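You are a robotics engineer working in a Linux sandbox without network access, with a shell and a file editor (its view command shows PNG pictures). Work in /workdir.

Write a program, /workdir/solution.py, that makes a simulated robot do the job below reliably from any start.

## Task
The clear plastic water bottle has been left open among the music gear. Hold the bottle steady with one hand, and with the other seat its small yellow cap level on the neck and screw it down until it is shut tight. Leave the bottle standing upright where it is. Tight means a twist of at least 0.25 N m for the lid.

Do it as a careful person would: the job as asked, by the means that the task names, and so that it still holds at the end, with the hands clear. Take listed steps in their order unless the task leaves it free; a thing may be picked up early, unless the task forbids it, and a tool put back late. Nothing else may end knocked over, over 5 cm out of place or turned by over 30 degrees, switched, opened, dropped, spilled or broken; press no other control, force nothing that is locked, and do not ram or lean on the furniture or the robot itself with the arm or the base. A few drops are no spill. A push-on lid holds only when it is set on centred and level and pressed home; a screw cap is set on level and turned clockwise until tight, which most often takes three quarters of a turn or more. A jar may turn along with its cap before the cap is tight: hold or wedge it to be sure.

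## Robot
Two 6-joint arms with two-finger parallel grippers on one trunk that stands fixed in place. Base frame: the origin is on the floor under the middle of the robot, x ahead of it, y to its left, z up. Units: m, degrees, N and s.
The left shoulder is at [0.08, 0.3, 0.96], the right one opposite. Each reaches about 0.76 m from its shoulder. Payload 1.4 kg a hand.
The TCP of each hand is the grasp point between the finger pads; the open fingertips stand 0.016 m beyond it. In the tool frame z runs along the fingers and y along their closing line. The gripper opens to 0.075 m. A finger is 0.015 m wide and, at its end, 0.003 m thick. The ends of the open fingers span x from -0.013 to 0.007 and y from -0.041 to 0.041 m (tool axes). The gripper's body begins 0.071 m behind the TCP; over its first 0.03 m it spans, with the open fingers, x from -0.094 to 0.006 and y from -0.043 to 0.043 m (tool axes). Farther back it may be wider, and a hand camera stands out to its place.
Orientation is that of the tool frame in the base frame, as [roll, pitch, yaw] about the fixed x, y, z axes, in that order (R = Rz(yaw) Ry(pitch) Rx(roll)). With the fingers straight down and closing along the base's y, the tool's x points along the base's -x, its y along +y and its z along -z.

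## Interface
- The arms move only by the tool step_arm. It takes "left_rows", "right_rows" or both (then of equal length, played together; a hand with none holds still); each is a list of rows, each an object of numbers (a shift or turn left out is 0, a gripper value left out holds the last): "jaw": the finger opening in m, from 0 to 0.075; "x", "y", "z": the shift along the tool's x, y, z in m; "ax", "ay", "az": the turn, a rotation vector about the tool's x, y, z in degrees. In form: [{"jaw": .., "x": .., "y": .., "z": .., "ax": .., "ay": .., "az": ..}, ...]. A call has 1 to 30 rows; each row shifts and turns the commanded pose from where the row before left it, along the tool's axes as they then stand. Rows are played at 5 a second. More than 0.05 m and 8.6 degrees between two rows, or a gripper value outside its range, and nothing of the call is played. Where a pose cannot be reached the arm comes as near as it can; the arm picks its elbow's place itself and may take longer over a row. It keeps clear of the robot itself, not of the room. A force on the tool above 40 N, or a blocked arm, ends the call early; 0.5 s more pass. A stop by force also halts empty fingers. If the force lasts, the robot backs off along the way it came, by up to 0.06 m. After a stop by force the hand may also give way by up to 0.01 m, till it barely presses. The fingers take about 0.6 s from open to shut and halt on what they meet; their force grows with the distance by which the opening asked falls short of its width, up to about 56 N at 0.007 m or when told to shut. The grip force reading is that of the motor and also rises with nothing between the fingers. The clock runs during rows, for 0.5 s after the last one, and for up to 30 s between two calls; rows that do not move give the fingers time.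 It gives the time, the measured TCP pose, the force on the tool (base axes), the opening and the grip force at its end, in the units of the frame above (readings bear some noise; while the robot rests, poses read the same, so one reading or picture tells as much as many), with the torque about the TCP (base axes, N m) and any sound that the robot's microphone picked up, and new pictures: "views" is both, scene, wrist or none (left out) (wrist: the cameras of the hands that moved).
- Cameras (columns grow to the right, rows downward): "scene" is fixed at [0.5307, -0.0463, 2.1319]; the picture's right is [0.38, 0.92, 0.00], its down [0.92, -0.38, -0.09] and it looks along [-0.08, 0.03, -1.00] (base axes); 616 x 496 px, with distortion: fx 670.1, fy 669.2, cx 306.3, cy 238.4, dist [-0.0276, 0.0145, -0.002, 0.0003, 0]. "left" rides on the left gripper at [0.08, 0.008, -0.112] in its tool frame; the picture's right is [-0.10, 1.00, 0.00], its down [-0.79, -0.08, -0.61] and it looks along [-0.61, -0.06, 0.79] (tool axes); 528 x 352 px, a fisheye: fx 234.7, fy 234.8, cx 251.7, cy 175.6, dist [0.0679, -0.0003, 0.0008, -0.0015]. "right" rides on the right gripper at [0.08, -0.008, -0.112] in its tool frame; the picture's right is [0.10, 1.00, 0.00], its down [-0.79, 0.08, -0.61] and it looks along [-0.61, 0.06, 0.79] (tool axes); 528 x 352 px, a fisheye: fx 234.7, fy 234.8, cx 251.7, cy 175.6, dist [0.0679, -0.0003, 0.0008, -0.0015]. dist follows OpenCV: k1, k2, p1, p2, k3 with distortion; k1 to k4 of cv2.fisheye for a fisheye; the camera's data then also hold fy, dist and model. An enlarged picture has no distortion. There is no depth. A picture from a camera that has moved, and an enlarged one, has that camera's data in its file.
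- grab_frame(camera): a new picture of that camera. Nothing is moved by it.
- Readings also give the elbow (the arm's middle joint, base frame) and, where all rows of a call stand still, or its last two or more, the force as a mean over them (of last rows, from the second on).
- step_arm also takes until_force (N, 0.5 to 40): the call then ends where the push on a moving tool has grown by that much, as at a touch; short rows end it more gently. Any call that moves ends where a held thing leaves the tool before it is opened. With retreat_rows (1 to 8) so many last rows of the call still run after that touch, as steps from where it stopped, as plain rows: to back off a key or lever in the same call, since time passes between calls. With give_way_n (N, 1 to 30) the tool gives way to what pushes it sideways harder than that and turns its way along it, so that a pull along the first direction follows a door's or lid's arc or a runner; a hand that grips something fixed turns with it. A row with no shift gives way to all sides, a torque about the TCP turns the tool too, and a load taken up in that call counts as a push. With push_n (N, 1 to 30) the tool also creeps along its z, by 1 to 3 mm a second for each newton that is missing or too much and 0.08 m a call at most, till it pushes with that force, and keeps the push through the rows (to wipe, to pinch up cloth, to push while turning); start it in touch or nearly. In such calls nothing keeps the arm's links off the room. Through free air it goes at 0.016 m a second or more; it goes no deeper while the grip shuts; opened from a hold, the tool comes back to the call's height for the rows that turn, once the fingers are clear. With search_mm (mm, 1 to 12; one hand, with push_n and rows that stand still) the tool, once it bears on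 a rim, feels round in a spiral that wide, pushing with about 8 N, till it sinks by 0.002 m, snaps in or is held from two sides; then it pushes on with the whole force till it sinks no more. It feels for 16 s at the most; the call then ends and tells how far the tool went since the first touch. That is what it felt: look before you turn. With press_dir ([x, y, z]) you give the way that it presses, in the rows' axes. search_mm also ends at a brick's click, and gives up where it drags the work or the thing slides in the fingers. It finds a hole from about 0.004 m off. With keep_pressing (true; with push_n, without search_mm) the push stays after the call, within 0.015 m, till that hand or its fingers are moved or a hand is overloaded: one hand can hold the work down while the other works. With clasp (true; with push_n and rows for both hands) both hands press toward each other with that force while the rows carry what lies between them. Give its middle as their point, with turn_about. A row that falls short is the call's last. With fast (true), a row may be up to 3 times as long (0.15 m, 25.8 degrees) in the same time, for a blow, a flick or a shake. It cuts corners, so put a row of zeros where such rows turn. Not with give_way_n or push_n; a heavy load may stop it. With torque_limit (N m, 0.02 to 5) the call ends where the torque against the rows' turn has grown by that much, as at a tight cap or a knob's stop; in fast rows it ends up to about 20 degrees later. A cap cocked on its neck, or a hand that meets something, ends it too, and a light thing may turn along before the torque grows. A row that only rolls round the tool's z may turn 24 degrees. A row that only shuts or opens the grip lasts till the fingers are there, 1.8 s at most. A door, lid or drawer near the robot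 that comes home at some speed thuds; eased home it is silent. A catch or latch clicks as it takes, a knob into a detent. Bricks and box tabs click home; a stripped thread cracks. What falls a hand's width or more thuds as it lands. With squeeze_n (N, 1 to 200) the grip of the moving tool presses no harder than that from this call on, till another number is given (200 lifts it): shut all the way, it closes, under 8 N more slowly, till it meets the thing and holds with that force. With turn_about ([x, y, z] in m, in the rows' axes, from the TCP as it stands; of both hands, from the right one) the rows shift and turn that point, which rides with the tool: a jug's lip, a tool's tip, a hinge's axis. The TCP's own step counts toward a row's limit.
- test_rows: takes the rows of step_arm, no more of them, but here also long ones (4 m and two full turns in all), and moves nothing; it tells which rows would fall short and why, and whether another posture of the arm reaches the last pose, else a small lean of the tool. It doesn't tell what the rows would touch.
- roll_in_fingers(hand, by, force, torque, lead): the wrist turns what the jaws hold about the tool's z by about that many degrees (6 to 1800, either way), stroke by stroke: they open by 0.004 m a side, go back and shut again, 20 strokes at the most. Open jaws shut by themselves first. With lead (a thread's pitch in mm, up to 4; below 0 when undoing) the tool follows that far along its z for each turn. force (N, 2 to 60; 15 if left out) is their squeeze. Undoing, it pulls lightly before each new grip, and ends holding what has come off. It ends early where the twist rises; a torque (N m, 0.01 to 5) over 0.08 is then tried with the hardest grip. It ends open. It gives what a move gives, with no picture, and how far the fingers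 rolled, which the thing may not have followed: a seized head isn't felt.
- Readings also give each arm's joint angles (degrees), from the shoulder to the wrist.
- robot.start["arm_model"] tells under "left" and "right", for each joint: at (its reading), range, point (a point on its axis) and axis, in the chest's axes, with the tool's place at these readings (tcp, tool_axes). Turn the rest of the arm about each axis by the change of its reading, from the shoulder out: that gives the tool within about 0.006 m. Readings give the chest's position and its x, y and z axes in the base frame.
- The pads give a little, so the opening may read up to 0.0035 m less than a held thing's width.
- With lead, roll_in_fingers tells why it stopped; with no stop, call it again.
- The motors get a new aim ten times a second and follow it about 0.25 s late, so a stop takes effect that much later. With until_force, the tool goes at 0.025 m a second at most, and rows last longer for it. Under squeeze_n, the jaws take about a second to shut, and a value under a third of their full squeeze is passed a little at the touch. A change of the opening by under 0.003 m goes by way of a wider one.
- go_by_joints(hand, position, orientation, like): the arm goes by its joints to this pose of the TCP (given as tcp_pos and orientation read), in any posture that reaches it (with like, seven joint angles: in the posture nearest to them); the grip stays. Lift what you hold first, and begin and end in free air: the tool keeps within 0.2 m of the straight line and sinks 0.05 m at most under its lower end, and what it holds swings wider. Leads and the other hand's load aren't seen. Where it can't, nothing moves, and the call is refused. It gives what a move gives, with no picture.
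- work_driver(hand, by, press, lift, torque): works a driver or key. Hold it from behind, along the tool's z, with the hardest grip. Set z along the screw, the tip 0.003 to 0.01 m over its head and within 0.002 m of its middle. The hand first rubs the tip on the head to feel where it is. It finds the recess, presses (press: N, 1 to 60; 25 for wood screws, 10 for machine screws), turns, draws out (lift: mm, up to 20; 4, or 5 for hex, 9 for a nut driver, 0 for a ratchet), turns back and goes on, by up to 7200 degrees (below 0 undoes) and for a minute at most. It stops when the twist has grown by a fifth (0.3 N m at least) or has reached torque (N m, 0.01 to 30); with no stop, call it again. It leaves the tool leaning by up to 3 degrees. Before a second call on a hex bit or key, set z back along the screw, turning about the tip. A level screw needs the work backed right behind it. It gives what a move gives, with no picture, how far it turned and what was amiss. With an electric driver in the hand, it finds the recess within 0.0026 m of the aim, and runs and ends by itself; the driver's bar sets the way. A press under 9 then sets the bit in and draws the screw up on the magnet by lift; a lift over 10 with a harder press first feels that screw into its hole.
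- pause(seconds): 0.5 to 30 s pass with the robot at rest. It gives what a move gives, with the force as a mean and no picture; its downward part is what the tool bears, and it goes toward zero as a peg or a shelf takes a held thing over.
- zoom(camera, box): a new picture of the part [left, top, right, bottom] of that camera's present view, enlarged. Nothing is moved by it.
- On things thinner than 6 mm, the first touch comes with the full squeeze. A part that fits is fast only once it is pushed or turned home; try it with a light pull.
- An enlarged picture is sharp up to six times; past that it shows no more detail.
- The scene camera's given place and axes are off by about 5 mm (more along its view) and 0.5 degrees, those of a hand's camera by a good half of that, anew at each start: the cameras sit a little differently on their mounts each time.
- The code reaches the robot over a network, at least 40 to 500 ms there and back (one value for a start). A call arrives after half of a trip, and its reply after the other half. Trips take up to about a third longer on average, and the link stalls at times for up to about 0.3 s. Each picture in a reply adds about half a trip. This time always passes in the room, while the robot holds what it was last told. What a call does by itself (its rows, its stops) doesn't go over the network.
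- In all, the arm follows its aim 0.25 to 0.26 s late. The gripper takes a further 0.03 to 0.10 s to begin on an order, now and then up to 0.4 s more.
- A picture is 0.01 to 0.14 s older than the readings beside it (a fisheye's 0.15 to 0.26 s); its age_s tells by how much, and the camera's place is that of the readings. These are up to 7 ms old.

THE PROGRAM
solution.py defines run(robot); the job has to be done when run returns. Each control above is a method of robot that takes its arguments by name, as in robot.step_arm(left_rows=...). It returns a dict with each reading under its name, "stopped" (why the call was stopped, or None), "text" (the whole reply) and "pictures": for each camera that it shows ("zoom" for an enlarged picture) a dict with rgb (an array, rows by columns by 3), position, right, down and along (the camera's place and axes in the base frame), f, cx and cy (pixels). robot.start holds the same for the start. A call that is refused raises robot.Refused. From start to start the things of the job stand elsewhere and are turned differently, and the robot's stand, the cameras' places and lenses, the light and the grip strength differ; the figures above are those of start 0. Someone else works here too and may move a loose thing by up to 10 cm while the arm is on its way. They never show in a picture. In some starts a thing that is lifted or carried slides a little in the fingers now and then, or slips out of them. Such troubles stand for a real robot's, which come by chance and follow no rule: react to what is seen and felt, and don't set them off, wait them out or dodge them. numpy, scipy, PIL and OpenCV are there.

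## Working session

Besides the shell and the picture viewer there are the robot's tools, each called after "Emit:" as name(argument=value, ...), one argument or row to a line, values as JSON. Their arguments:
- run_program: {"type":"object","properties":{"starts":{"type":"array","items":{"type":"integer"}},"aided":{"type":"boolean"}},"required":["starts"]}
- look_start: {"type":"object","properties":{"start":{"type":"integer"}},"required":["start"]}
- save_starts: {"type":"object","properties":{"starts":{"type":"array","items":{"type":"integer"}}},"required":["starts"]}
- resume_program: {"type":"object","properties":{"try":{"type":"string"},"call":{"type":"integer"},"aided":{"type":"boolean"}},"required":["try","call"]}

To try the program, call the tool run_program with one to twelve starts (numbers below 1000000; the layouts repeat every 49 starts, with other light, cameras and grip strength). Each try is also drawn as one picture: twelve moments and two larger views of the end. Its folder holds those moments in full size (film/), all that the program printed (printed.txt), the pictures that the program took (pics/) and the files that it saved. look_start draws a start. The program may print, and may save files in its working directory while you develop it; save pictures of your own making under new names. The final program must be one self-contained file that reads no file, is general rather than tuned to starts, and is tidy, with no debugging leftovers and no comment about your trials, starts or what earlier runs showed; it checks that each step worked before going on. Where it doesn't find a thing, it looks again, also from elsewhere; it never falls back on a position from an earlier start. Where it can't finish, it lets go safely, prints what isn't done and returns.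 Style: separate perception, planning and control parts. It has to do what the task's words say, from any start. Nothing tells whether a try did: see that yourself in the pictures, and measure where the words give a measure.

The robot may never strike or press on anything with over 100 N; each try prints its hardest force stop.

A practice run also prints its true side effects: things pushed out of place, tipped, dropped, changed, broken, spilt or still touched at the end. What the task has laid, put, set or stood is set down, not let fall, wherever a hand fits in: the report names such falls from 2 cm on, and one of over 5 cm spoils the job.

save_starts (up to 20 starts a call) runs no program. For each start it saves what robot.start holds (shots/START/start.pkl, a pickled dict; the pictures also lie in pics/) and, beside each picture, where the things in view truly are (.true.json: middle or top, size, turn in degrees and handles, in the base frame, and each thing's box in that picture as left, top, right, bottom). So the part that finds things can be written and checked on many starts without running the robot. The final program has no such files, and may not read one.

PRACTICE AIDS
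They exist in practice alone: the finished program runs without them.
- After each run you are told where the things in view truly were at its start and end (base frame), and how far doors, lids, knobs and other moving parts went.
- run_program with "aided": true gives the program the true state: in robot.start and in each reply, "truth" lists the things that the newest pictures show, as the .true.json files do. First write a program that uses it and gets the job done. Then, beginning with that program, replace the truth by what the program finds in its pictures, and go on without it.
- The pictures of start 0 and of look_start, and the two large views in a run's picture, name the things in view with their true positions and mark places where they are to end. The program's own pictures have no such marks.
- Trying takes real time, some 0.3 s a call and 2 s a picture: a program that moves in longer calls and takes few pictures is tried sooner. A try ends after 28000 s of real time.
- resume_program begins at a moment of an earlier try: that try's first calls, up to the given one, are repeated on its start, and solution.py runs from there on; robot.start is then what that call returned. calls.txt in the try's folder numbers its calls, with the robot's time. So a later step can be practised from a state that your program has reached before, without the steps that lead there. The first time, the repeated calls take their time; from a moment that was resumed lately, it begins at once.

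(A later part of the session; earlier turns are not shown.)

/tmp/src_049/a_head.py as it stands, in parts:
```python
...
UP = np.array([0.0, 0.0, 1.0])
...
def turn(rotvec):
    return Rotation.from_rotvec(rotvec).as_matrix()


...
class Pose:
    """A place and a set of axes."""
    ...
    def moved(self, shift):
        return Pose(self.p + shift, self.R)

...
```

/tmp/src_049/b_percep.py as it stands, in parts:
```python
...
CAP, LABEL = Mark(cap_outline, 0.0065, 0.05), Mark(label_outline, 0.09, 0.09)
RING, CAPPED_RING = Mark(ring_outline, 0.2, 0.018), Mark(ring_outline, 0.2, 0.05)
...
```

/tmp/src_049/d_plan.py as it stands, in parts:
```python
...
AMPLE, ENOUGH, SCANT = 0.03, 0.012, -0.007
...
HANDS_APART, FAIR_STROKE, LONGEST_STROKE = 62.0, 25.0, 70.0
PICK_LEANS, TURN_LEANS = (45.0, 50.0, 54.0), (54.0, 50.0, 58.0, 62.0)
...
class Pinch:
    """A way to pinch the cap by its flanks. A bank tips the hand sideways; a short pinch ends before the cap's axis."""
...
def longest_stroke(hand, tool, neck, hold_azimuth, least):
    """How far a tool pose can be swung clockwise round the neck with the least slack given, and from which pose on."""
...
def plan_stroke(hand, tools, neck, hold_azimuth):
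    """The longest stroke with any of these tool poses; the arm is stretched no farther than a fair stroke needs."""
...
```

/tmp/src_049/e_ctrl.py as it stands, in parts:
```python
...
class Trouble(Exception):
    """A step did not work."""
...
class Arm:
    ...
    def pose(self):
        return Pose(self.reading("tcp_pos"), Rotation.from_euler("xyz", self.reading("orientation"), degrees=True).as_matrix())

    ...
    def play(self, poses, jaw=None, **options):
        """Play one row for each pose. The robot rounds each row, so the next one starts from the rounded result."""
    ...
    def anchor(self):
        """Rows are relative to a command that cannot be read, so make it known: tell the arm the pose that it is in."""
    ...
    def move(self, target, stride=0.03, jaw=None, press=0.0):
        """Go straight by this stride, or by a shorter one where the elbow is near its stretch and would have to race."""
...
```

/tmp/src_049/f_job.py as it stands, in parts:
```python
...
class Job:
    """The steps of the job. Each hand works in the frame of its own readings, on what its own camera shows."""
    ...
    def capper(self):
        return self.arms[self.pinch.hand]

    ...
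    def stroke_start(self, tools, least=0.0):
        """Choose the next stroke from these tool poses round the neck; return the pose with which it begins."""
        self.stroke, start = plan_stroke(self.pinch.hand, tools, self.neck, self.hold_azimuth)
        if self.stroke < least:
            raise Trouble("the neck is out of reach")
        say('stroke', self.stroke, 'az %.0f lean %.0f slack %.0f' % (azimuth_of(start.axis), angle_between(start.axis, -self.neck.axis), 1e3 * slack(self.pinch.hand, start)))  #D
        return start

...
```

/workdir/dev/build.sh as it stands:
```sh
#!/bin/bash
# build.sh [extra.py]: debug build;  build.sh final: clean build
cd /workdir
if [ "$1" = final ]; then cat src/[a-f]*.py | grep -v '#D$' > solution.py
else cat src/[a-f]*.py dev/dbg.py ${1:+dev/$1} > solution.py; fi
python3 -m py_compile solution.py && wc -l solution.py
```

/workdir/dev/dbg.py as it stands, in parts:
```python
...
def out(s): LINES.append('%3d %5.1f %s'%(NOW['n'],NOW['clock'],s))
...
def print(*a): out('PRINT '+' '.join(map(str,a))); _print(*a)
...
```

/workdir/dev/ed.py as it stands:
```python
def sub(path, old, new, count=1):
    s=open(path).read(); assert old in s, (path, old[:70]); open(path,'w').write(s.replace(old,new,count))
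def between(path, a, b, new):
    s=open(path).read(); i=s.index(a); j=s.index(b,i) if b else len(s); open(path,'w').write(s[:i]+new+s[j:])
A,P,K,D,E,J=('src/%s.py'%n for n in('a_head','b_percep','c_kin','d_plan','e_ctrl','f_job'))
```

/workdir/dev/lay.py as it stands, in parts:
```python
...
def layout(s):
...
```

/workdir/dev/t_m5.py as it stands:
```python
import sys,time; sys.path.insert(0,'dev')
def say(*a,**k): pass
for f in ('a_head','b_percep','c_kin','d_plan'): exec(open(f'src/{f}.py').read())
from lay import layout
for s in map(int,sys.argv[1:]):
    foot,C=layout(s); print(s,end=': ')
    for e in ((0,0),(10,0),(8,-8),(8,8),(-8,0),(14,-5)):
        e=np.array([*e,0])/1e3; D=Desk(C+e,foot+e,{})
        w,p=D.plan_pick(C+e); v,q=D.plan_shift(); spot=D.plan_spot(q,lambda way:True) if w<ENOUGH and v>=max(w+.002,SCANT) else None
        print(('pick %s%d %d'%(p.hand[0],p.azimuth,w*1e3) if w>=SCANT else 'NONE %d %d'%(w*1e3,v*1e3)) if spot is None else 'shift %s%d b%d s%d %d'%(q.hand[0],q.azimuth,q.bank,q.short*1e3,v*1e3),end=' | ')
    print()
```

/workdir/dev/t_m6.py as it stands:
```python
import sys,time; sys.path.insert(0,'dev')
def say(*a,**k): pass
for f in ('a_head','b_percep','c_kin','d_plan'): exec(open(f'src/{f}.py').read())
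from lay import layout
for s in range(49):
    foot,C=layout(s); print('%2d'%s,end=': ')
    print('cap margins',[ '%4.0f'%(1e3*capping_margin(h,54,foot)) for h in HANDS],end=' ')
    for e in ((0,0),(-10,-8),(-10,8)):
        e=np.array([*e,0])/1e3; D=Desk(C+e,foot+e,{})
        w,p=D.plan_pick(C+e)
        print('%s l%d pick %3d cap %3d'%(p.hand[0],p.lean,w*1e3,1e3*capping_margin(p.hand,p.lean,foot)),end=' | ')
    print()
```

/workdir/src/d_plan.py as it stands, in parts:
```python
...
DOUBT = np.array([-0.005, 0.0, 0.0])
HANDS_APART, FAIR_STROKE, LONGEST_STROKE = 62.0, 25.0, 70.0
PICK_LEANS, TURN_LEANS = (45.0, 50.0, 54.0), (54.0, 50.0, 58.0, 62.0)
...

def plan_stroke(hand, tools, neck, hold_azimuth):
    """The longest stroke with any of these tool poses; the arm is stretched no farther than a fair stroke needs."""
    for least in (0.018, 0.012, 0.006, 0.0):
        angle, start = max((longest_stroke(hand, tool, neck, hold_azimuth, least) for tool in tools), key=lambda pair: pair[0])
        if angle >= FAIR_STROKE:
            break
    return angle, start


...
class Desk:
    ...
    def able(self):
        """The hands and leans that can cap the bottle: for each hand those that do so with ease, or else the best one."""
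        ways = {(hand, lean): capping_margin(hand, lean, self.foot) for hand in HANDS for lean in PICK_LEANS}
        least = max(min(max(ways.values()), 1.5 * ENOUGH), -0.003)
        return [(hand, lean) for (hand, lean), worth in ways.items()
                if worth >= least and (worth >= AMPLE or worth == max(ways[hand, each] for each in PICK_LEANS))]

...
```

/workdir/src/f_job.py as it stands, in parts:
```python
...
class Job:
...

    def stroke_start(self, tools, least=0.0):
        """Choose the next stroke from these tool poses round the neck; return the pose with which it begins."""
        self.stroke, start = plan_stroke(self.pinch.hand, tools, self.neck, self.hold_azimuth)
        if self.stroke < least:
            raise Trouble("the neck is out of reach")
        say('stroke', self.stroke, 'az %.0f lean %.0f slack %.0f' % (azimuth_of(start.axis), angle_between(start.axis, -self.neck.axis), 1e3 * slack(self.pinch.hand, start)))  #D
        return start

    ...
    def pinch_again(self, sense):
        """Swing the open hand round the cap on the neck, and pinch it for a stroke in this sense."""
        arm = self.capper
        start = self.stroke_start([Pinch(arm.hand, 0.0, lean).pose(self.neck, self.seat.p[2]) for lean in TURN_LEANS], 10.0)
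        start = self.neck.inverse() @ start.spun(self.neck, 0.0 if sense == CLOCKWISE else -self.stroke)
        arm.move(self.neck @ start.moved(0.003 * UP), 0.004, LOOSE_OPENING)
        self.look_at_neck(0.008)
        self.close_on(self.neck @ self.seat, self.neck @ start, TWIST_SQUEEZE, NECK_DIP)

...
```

```bash
cd /workdir && cat > /tmp/e.py <<'E'
import sys; sys.path.insert(0,'dev')
from ed import *
sub(D,"HANDS_APART, FAIR_STROKE, LONGEST_STROKE = 62.0, 25.0, 70.0","HANDS_APART, SHORT_STROKE, FAIR_STROKE, LONGEST_STROKE = 62.0, 10.0, 25.0, 70.0")
sub(D,'''def plan_stroke(hand, tools, neck, hold_azimuth):
    """The longest stroke with any of these tool poses; the arm is stretched no farther than a fair stroke needs."""
    for least in (0.018, 0.012, 0.006, 0.0):
        angle, start = max((longest_stroke(hand, tool, neck, hold_azimuth, least) for tool in tools), key=lambda pair: pair[0])
        if angle >= FAIR_STROKE:
''','''def plan_stroke(hand, tools, neck, hold_azimuth, wanted):
    """The longest stroke with any of these tool poses; the arm is stretched no farther than the wanted angle needs."""
    for least in (0.018, 0.014, 0.01, 0.006, 0.003, 0.0):
        angle, start = max((longest_stroke(hand, tool, neck, hold_azimuth, least) for tool in tools), key=lambda pair: pair[0])
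        if angle >= wanted:
''')
sub(D,"least = max(min(max(ways.values()), 1.5 * ENOUGH), -0.003)","least = max(min(max(ways.values()), 2 * ENOUGH), -0.003)")
sub(J,'''    def stroke_start(self, tools, least=0.0):
        """Choose the next stroke from these tool poses round the neck; return the pose with which it begins."""
        self.stroke, start = plan_stroke(self.pinch.hand, tools, self.neck, self.hold_azimuth)
        if self.stroke < least:
''','''    def stroke_start(self, tools, least=0.0, wanted=SHORT_STROKE):
        """Choose the next stroke from these tool poses round the neck; return the pose with which it begins."""
        self.stroke, start = plan_stroke(self.pinch.hand, tools, self.neck, self.hold_azimuth, wanted)
        if self.stroke < least:
''')
sub(J,'''        start = self.stroke_start([Pinch(arm.hand, 0.0, lean).pose(self.neck, self.seat.p[2]) for lean in TURN_LEANS], 10.0)
''','''        tools = [Pinch(arm.hand, 0.0, lean).pose(self.neck, self.seat.p[2]) for lean in TURN_LEANS]
        start = self.stroke_start(tools, SHORT_STROKE, FAIR_STROKE)
''')
E
python3 /tmp/e.py && python3 dev/t_m6.py | grep -E '^( 8|19|35|39|41|27|37|20):' && python3 dev/t_m5.py 8 19 35 39 41 && cat dev/lay.py && cat dev/x_bank.py | head -40
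```

```text
 8: cap margins ['  42', '  15'] l l54 pick -15 cap  41 | r l54 pick  13 cap  14 | l l54 pick -11 cap  41 | 
19: cap margins ['  42', '   9'] l l54 pick -21 cap  41 | l l54 pick -17 cap  41 | l l54 pick -15 cap  41 | 
20: cap margins ['  -3', '  42'] r l54 pick -12 cap  41 | r l54 pick -12 cap  41 | r l54 pick -12 cap  41 | 
27: cap margins ['  42', '  35'] r l54 pick  22 cap  34 | r l54 pick  25 cap  34 | r l54 pick  24 cap  34 | 
35: cap margins ['  42', '  20'] l l54 pick   0 cap  41 | r l54 pick  30 cap  19 | l l54 pick   2 cap  41 | 
37: cap margins ['   2', '  42'] r l54 pick  26 cap  41 | r l54 pick  30 cap  41 | r l54 pick  27 cap  41 | 
39: cap margins ['  42', '  17'] l l54 pick  17 cap  41 | r l54 pick  31 cap  16 | l l54 pick  24 cap  41 | 
41: cap margins ['  42', '  29'] r l54 pick  18 cap  29 | r l54 pick  31 cap  29 | r l54 pick  23 cap  29 | 
8: shift r44 b0 s-1 9 | shift r29 b8 s-1 5 | shift r33 b8 s-1 10 | shift r29 b8 s1 6 | shift r49 b0 s-1 12 | shift r33 b0 s-1 1 | 
19: shift r39 b8 s-1 1 | shift r36 b8 s4 0 | shift r38 b8 s1 0 | shift r34 b8 s4 -2 | shift r44 b8 s-1 5 | shift r36 b8 s4 -1 | 
35: shift r60 b0 s-1 31 | shift r57 b0 s-1 28 | shift r59 b0 s-1 30 | shift r58 b0 s-1 29 | pick r61 30 | shift r57 b0 s-1 28 | 
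39: pick l3 17 | pick l-1 13 | shift r26 b0 s-1 16 | pick l1 16 | pick l5 20 | shift r26 b0 s1 12 | 
41: pick r27 18 | shift r26 b0 s1 13 | pick r26 15 | pick l4 13 | pick r27 25 | shift r26 b0 s1 12 | 
import json,glob,numpy as np,pickle
def layout(s):
    B=C=None
    for f in glob.glob(f'/workdir/shots/{s}/pics/*.true.json'):
        for t in json.load(open(f))['things']:
            if t['name']=='water bottle': B=np.array([*t['centre'][:2],.75])
            if t['name']=='lid': C=np.array([*t['centre'][:2],.75])
    if C is None:
        for f in glob.glob(f'/workdir/shots/{s}/pics/*.true.json'):
            for t in json.load(open(f))['things']:
                if t['name']=='tape recorder': C=np.array([t['centre'][0]+.063,t['centre'][1]-.431,.75])
    return B,C

_pose=Pinch.pose
DZ=[0.0]
def pose2(self,cap,lift=0.0): return _pose(self,cap,lift+DZ[0])
Pinch.pose=pose2
def close2(self,cap,tool,squeeze):
    arm=self.capper
    arm.move(tool,0.0025); arm.settle(tool,0.0015,0.0012); rep(arm,'at cap',tool)
    arm.play(line(arm.aim, arm_chain(arm.hand,joints_for(arm.hand,arm.pose)+JOINT_SAG+.9*SHOULDER)[2],0.005,2.0)); rep(arm,'relaxed',tool)
    self.cameras[arm.hand].close_up(cap.point(0.006*UP),0.03)
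    arm.play([arm.aim],0.0,squeeze_n=squeeze); rep(arm,'pinched',tool)
    self.cameras[arm.hand].close_up(cap.point(0.006*UP),0.03)
    if not grips(arm,CAP_GAPS): raise Trouble('missed')
Job.close_on=close2
def _run(robot):
    job=Job(robot); job.get_ready()
    for dz in (0.0,)*7:
        DZ[0]=dz
        job.cap_place=job.survey(CAP,HANDS); job.find_bottle(HANDS,job.cap_place+CAP.height*UP)
        worth,pinch=job.desk.best_pinch([Pinch('left',az,54.5,-12,0.004) for az in azimuths('left',job.cap_place,2.5)],job.cap_place); say('shift',dz,worth,pinch,pinch.short)
        try: job.take_cap(pinch)
        except Trouble as t: print(t)
        arm=job.arms[pinch.hand]; arm.release(PINCH_OPENING); job.grasp=None; arm.leave(); arm.move(lookout_pose(arm.hand,0),0.04)
```

```bash
cd /workdir && python3 - <<'E'
import sys; sys.path.insert(0,'dev')
from lay import layout
import numpy as np
for s in range(49):
    B,C=layout(s); print(s,np.round(B[:2],3).tolist(),np.round(C[:2],3).tolist(),end=' ; ' if s%3<2 else '\n')
E
cat > dev/x_fault.py <<'E'

# fault injection: the scenario is chosen by the layout
SCEN=%s
def scenario():
    b=np.array(NOW['truth']['water bottle']['centre'][:2])
    return min(SCEN,key=lambda s:np.linalg.norm(b-s[0]))[1:]
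ST={'done':False}
_survey=Job.survey; _watch=Job.watch_bottle; _hold=Job.hold_bottle; _fetch=Job.fetch_cap; _line=Job.line_cap_up; _take=Job.take_cap; _down=Job.put_cap_down
def survey2(self,mark,hands,not_at=None):
    foot=_survey(self,mark,hands,not_at); kind,v=ST['s']
    if not ST['done'] and foot is not None and ((kind=='cap' and mark is CAP) or (kind=='bottle' and mark is RING)):
        ST['done']=True; ST['true']=foot; out('FAULT %%s offset %%s'%%(kind,v)); foot=foot+[*v,0]
    return foot
def watch2(self,idle):
    kind,v=ST['s']
    if kind=='bottle' and 'true' in ST:
        fake=self.foot; self.foot=ST.pop('true'); _watch(self,idle); self.foot=fake
        for f in self.watch.values(): f.foot=f.foot+[*v,0]; f.pose=f.pose.moved(np.array([*v,0]))
    else: _watch(self,idle)
def drop(job):
    arm=job.capper; ST['done']=True; out('FAULT drop')
    arm.play([arm.aim],0.05); arm.play([arm.aim],0.0); arm.anchor(); raise Trouble('the held thing left the tool')
def hold2(self):
    kind,v=ST['s']
    if not ST['done'] and kind=='bottle2': ST['done']=True; out('FAULT bottle2 %%s'%%(v,)); self.foot=self.foot+[*v,0]
    if not ST['done'] and kind=='drop_high': drop(self)
    _hold(self)
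def take2(self,pinch,shorts):
    _take(self,pinch,shorts); kind,v=ST['s']
    if not ST['done'] and kind=='drop_low': self.capper.move(self.capper.pose.moved(v*UP),0.01); drop(self)
    if not ST['done'] and kind=='slide':
        ST['done']=True; out('FAULT slide'); g=self.grasp
        self.grasp=Pose(g.p+[v[0],0,v[1]],turn(np.radians([0,v[2],0]))@g.R)
def line2(self):
    kind,v=ST['s']
    if not ST['done'] and kind=='drop_neck': drop(self)
    _line(self)
Job.survey=survey2; Job.watch_bottle=watch2; Job.hold_bottle=hold2; Job.take_cap=take2; Job.line_cap_up=line2
_run0=_run
def _run(robot):
    ST['s']=scenario(); _run0(robot)
E
cp dev/x_fault.py dev/x_fault.tpl
cat > dev/mkfault.py <<'E'
import sys; sys.path.insert(0,'dev')
from lay import layout
def make(sc):
    rows=[(layout(s%49)[0][:2].round(4).tolist(),k,v) for s,(k,v) in sc.items()]
    open('dev/x_fault.py','w').write(open('dev/x_fault.tpl').read()%(repr(rows),))
    print(list(sc))
E
python3 - <<'E'
import sys; sys.path.insert(0,'dev')
from mkfault import make
make({49:('cap',(0.0,-0.09)),50:('cap',(-0.04,-0.04)),51:('bottle',(-0.06,0.06)),52:('bottle',(0.0,0.09)),53:('bottle2',(-0.05,-0.07)),56:('bottle2',(0.03,0.05)),
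 58:('drop_low',0.03),59:('drop_high',0),60:('drop_neck',0),61:('slide',(0.004,-0.005,12)),63:('slide',(-0.003,0.006,-20)),64:('drop_low',0.08)})
E
dev/build.sh x_fault.py
```

```text
0 [0.535, -0.001] [0.615, -0.049] ; 1 [0.486, 0.093] [0.651, -0.014] ; 2 [0.535, -0.028] [0.686, 0.021]
3 [0.507, 0.019] [0.686, -0.049] ; 4 [0.52, 0.045] [0.58, -0.014] ; 5 [0.589, 0.135] [0.651, 0.057]
6 [0.532, 0.054] [0.686, 0.021] ; 7 [0.561, -0.064] [0.651, -0.014] ; 8 [0.597, 0.065] [0.686, 0.021]
9 [0.508, -0.064] [0.651, -0.014] ; 10 [0.528, 0.023] [0.651, -0.014] ; 11 [0.53, 0.03] [0.686, -0.049]
12 [0.476, 0.155] [0.615, 0.021] ; 13 [0.494, 0.064] [0.686, 0.021] ; 14 [0.454, 0.12] [0.615, 0.021]
15 [0.505, 0.03] [0.686, -0.049] ; 16 [0.532, 0.054] [0.686, 0.021] ; 17 [0.467, 0.074] [0.686, 0.021]
18 [0.532, 0.096] [0.651, -0.014] ; 19 [0.611, 0.055] [0.686, 0.021] ; 20 [0.582, -0.117] [0.651, -0.085]
21 [0.557, 0.016] [0.615, -0.049] ; 22 [0.509, 0.014] [0.615, 0.021] ; 23 [0.469, -0.095] [0.615, -0.049]
24 [0.59, -0.136] [0.651, -0.085] ; 25 [0.532, -0.01] [0.651, -0.085] ; 26 [0.548, -0.04] [0.686, 0.021]
27 [0.584, 0.044] [0.651, -0.014] ; 28 [0.548, -0.001] [0.651, -0.014] ; 29 [0.429, -0.043] [0.615, -0.049]
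30 [0.473, 0.083] [0.686, 0.021] ; 31 [0.506, 0.113] [0.651, -0.014] ; 32 [0.59, 0.129] [0.686, 0.021]
33 [0.581, 0.018] [0.651, 0.057] ; 34 [0.479, 0.049] [0.686, 0.021] ; 35 [0.594, 0.059] [0.651, -0.014]
36 [0.562, -0.033] [0.651, 0.057] ; 37 [0.579, -0.112] [0.651, -0.014] ; 38 [0.503, 0.026] [0.615, 0.021]
39 [0.561, 0.109] [0.686, 0.021] ; 40 [0.497, -0.046] [0.615, -0.049] ; 41 [0.545, 0.107] [0.686, 0.021]
42 [0.431, 0.04] [0.615, 0.021] ; 43 [0.528, -0.064] [0.651, -0.014] ; 44 [0.459, -0.004] [0.651, -0.085]
45 [0.506, 0.126] [0.615, 0.021] ; 46 [0.526, 0.102] [0.651, -0.014] ; 47 [0.424, -0.057] [0.58, -0.014]
48 [0.563, 0.037] [0.686, -0.049] ; [49, 50, 51, 52, 53, 56, 58, 59, 60, 61, 63, 64]
1611 solution.py
```

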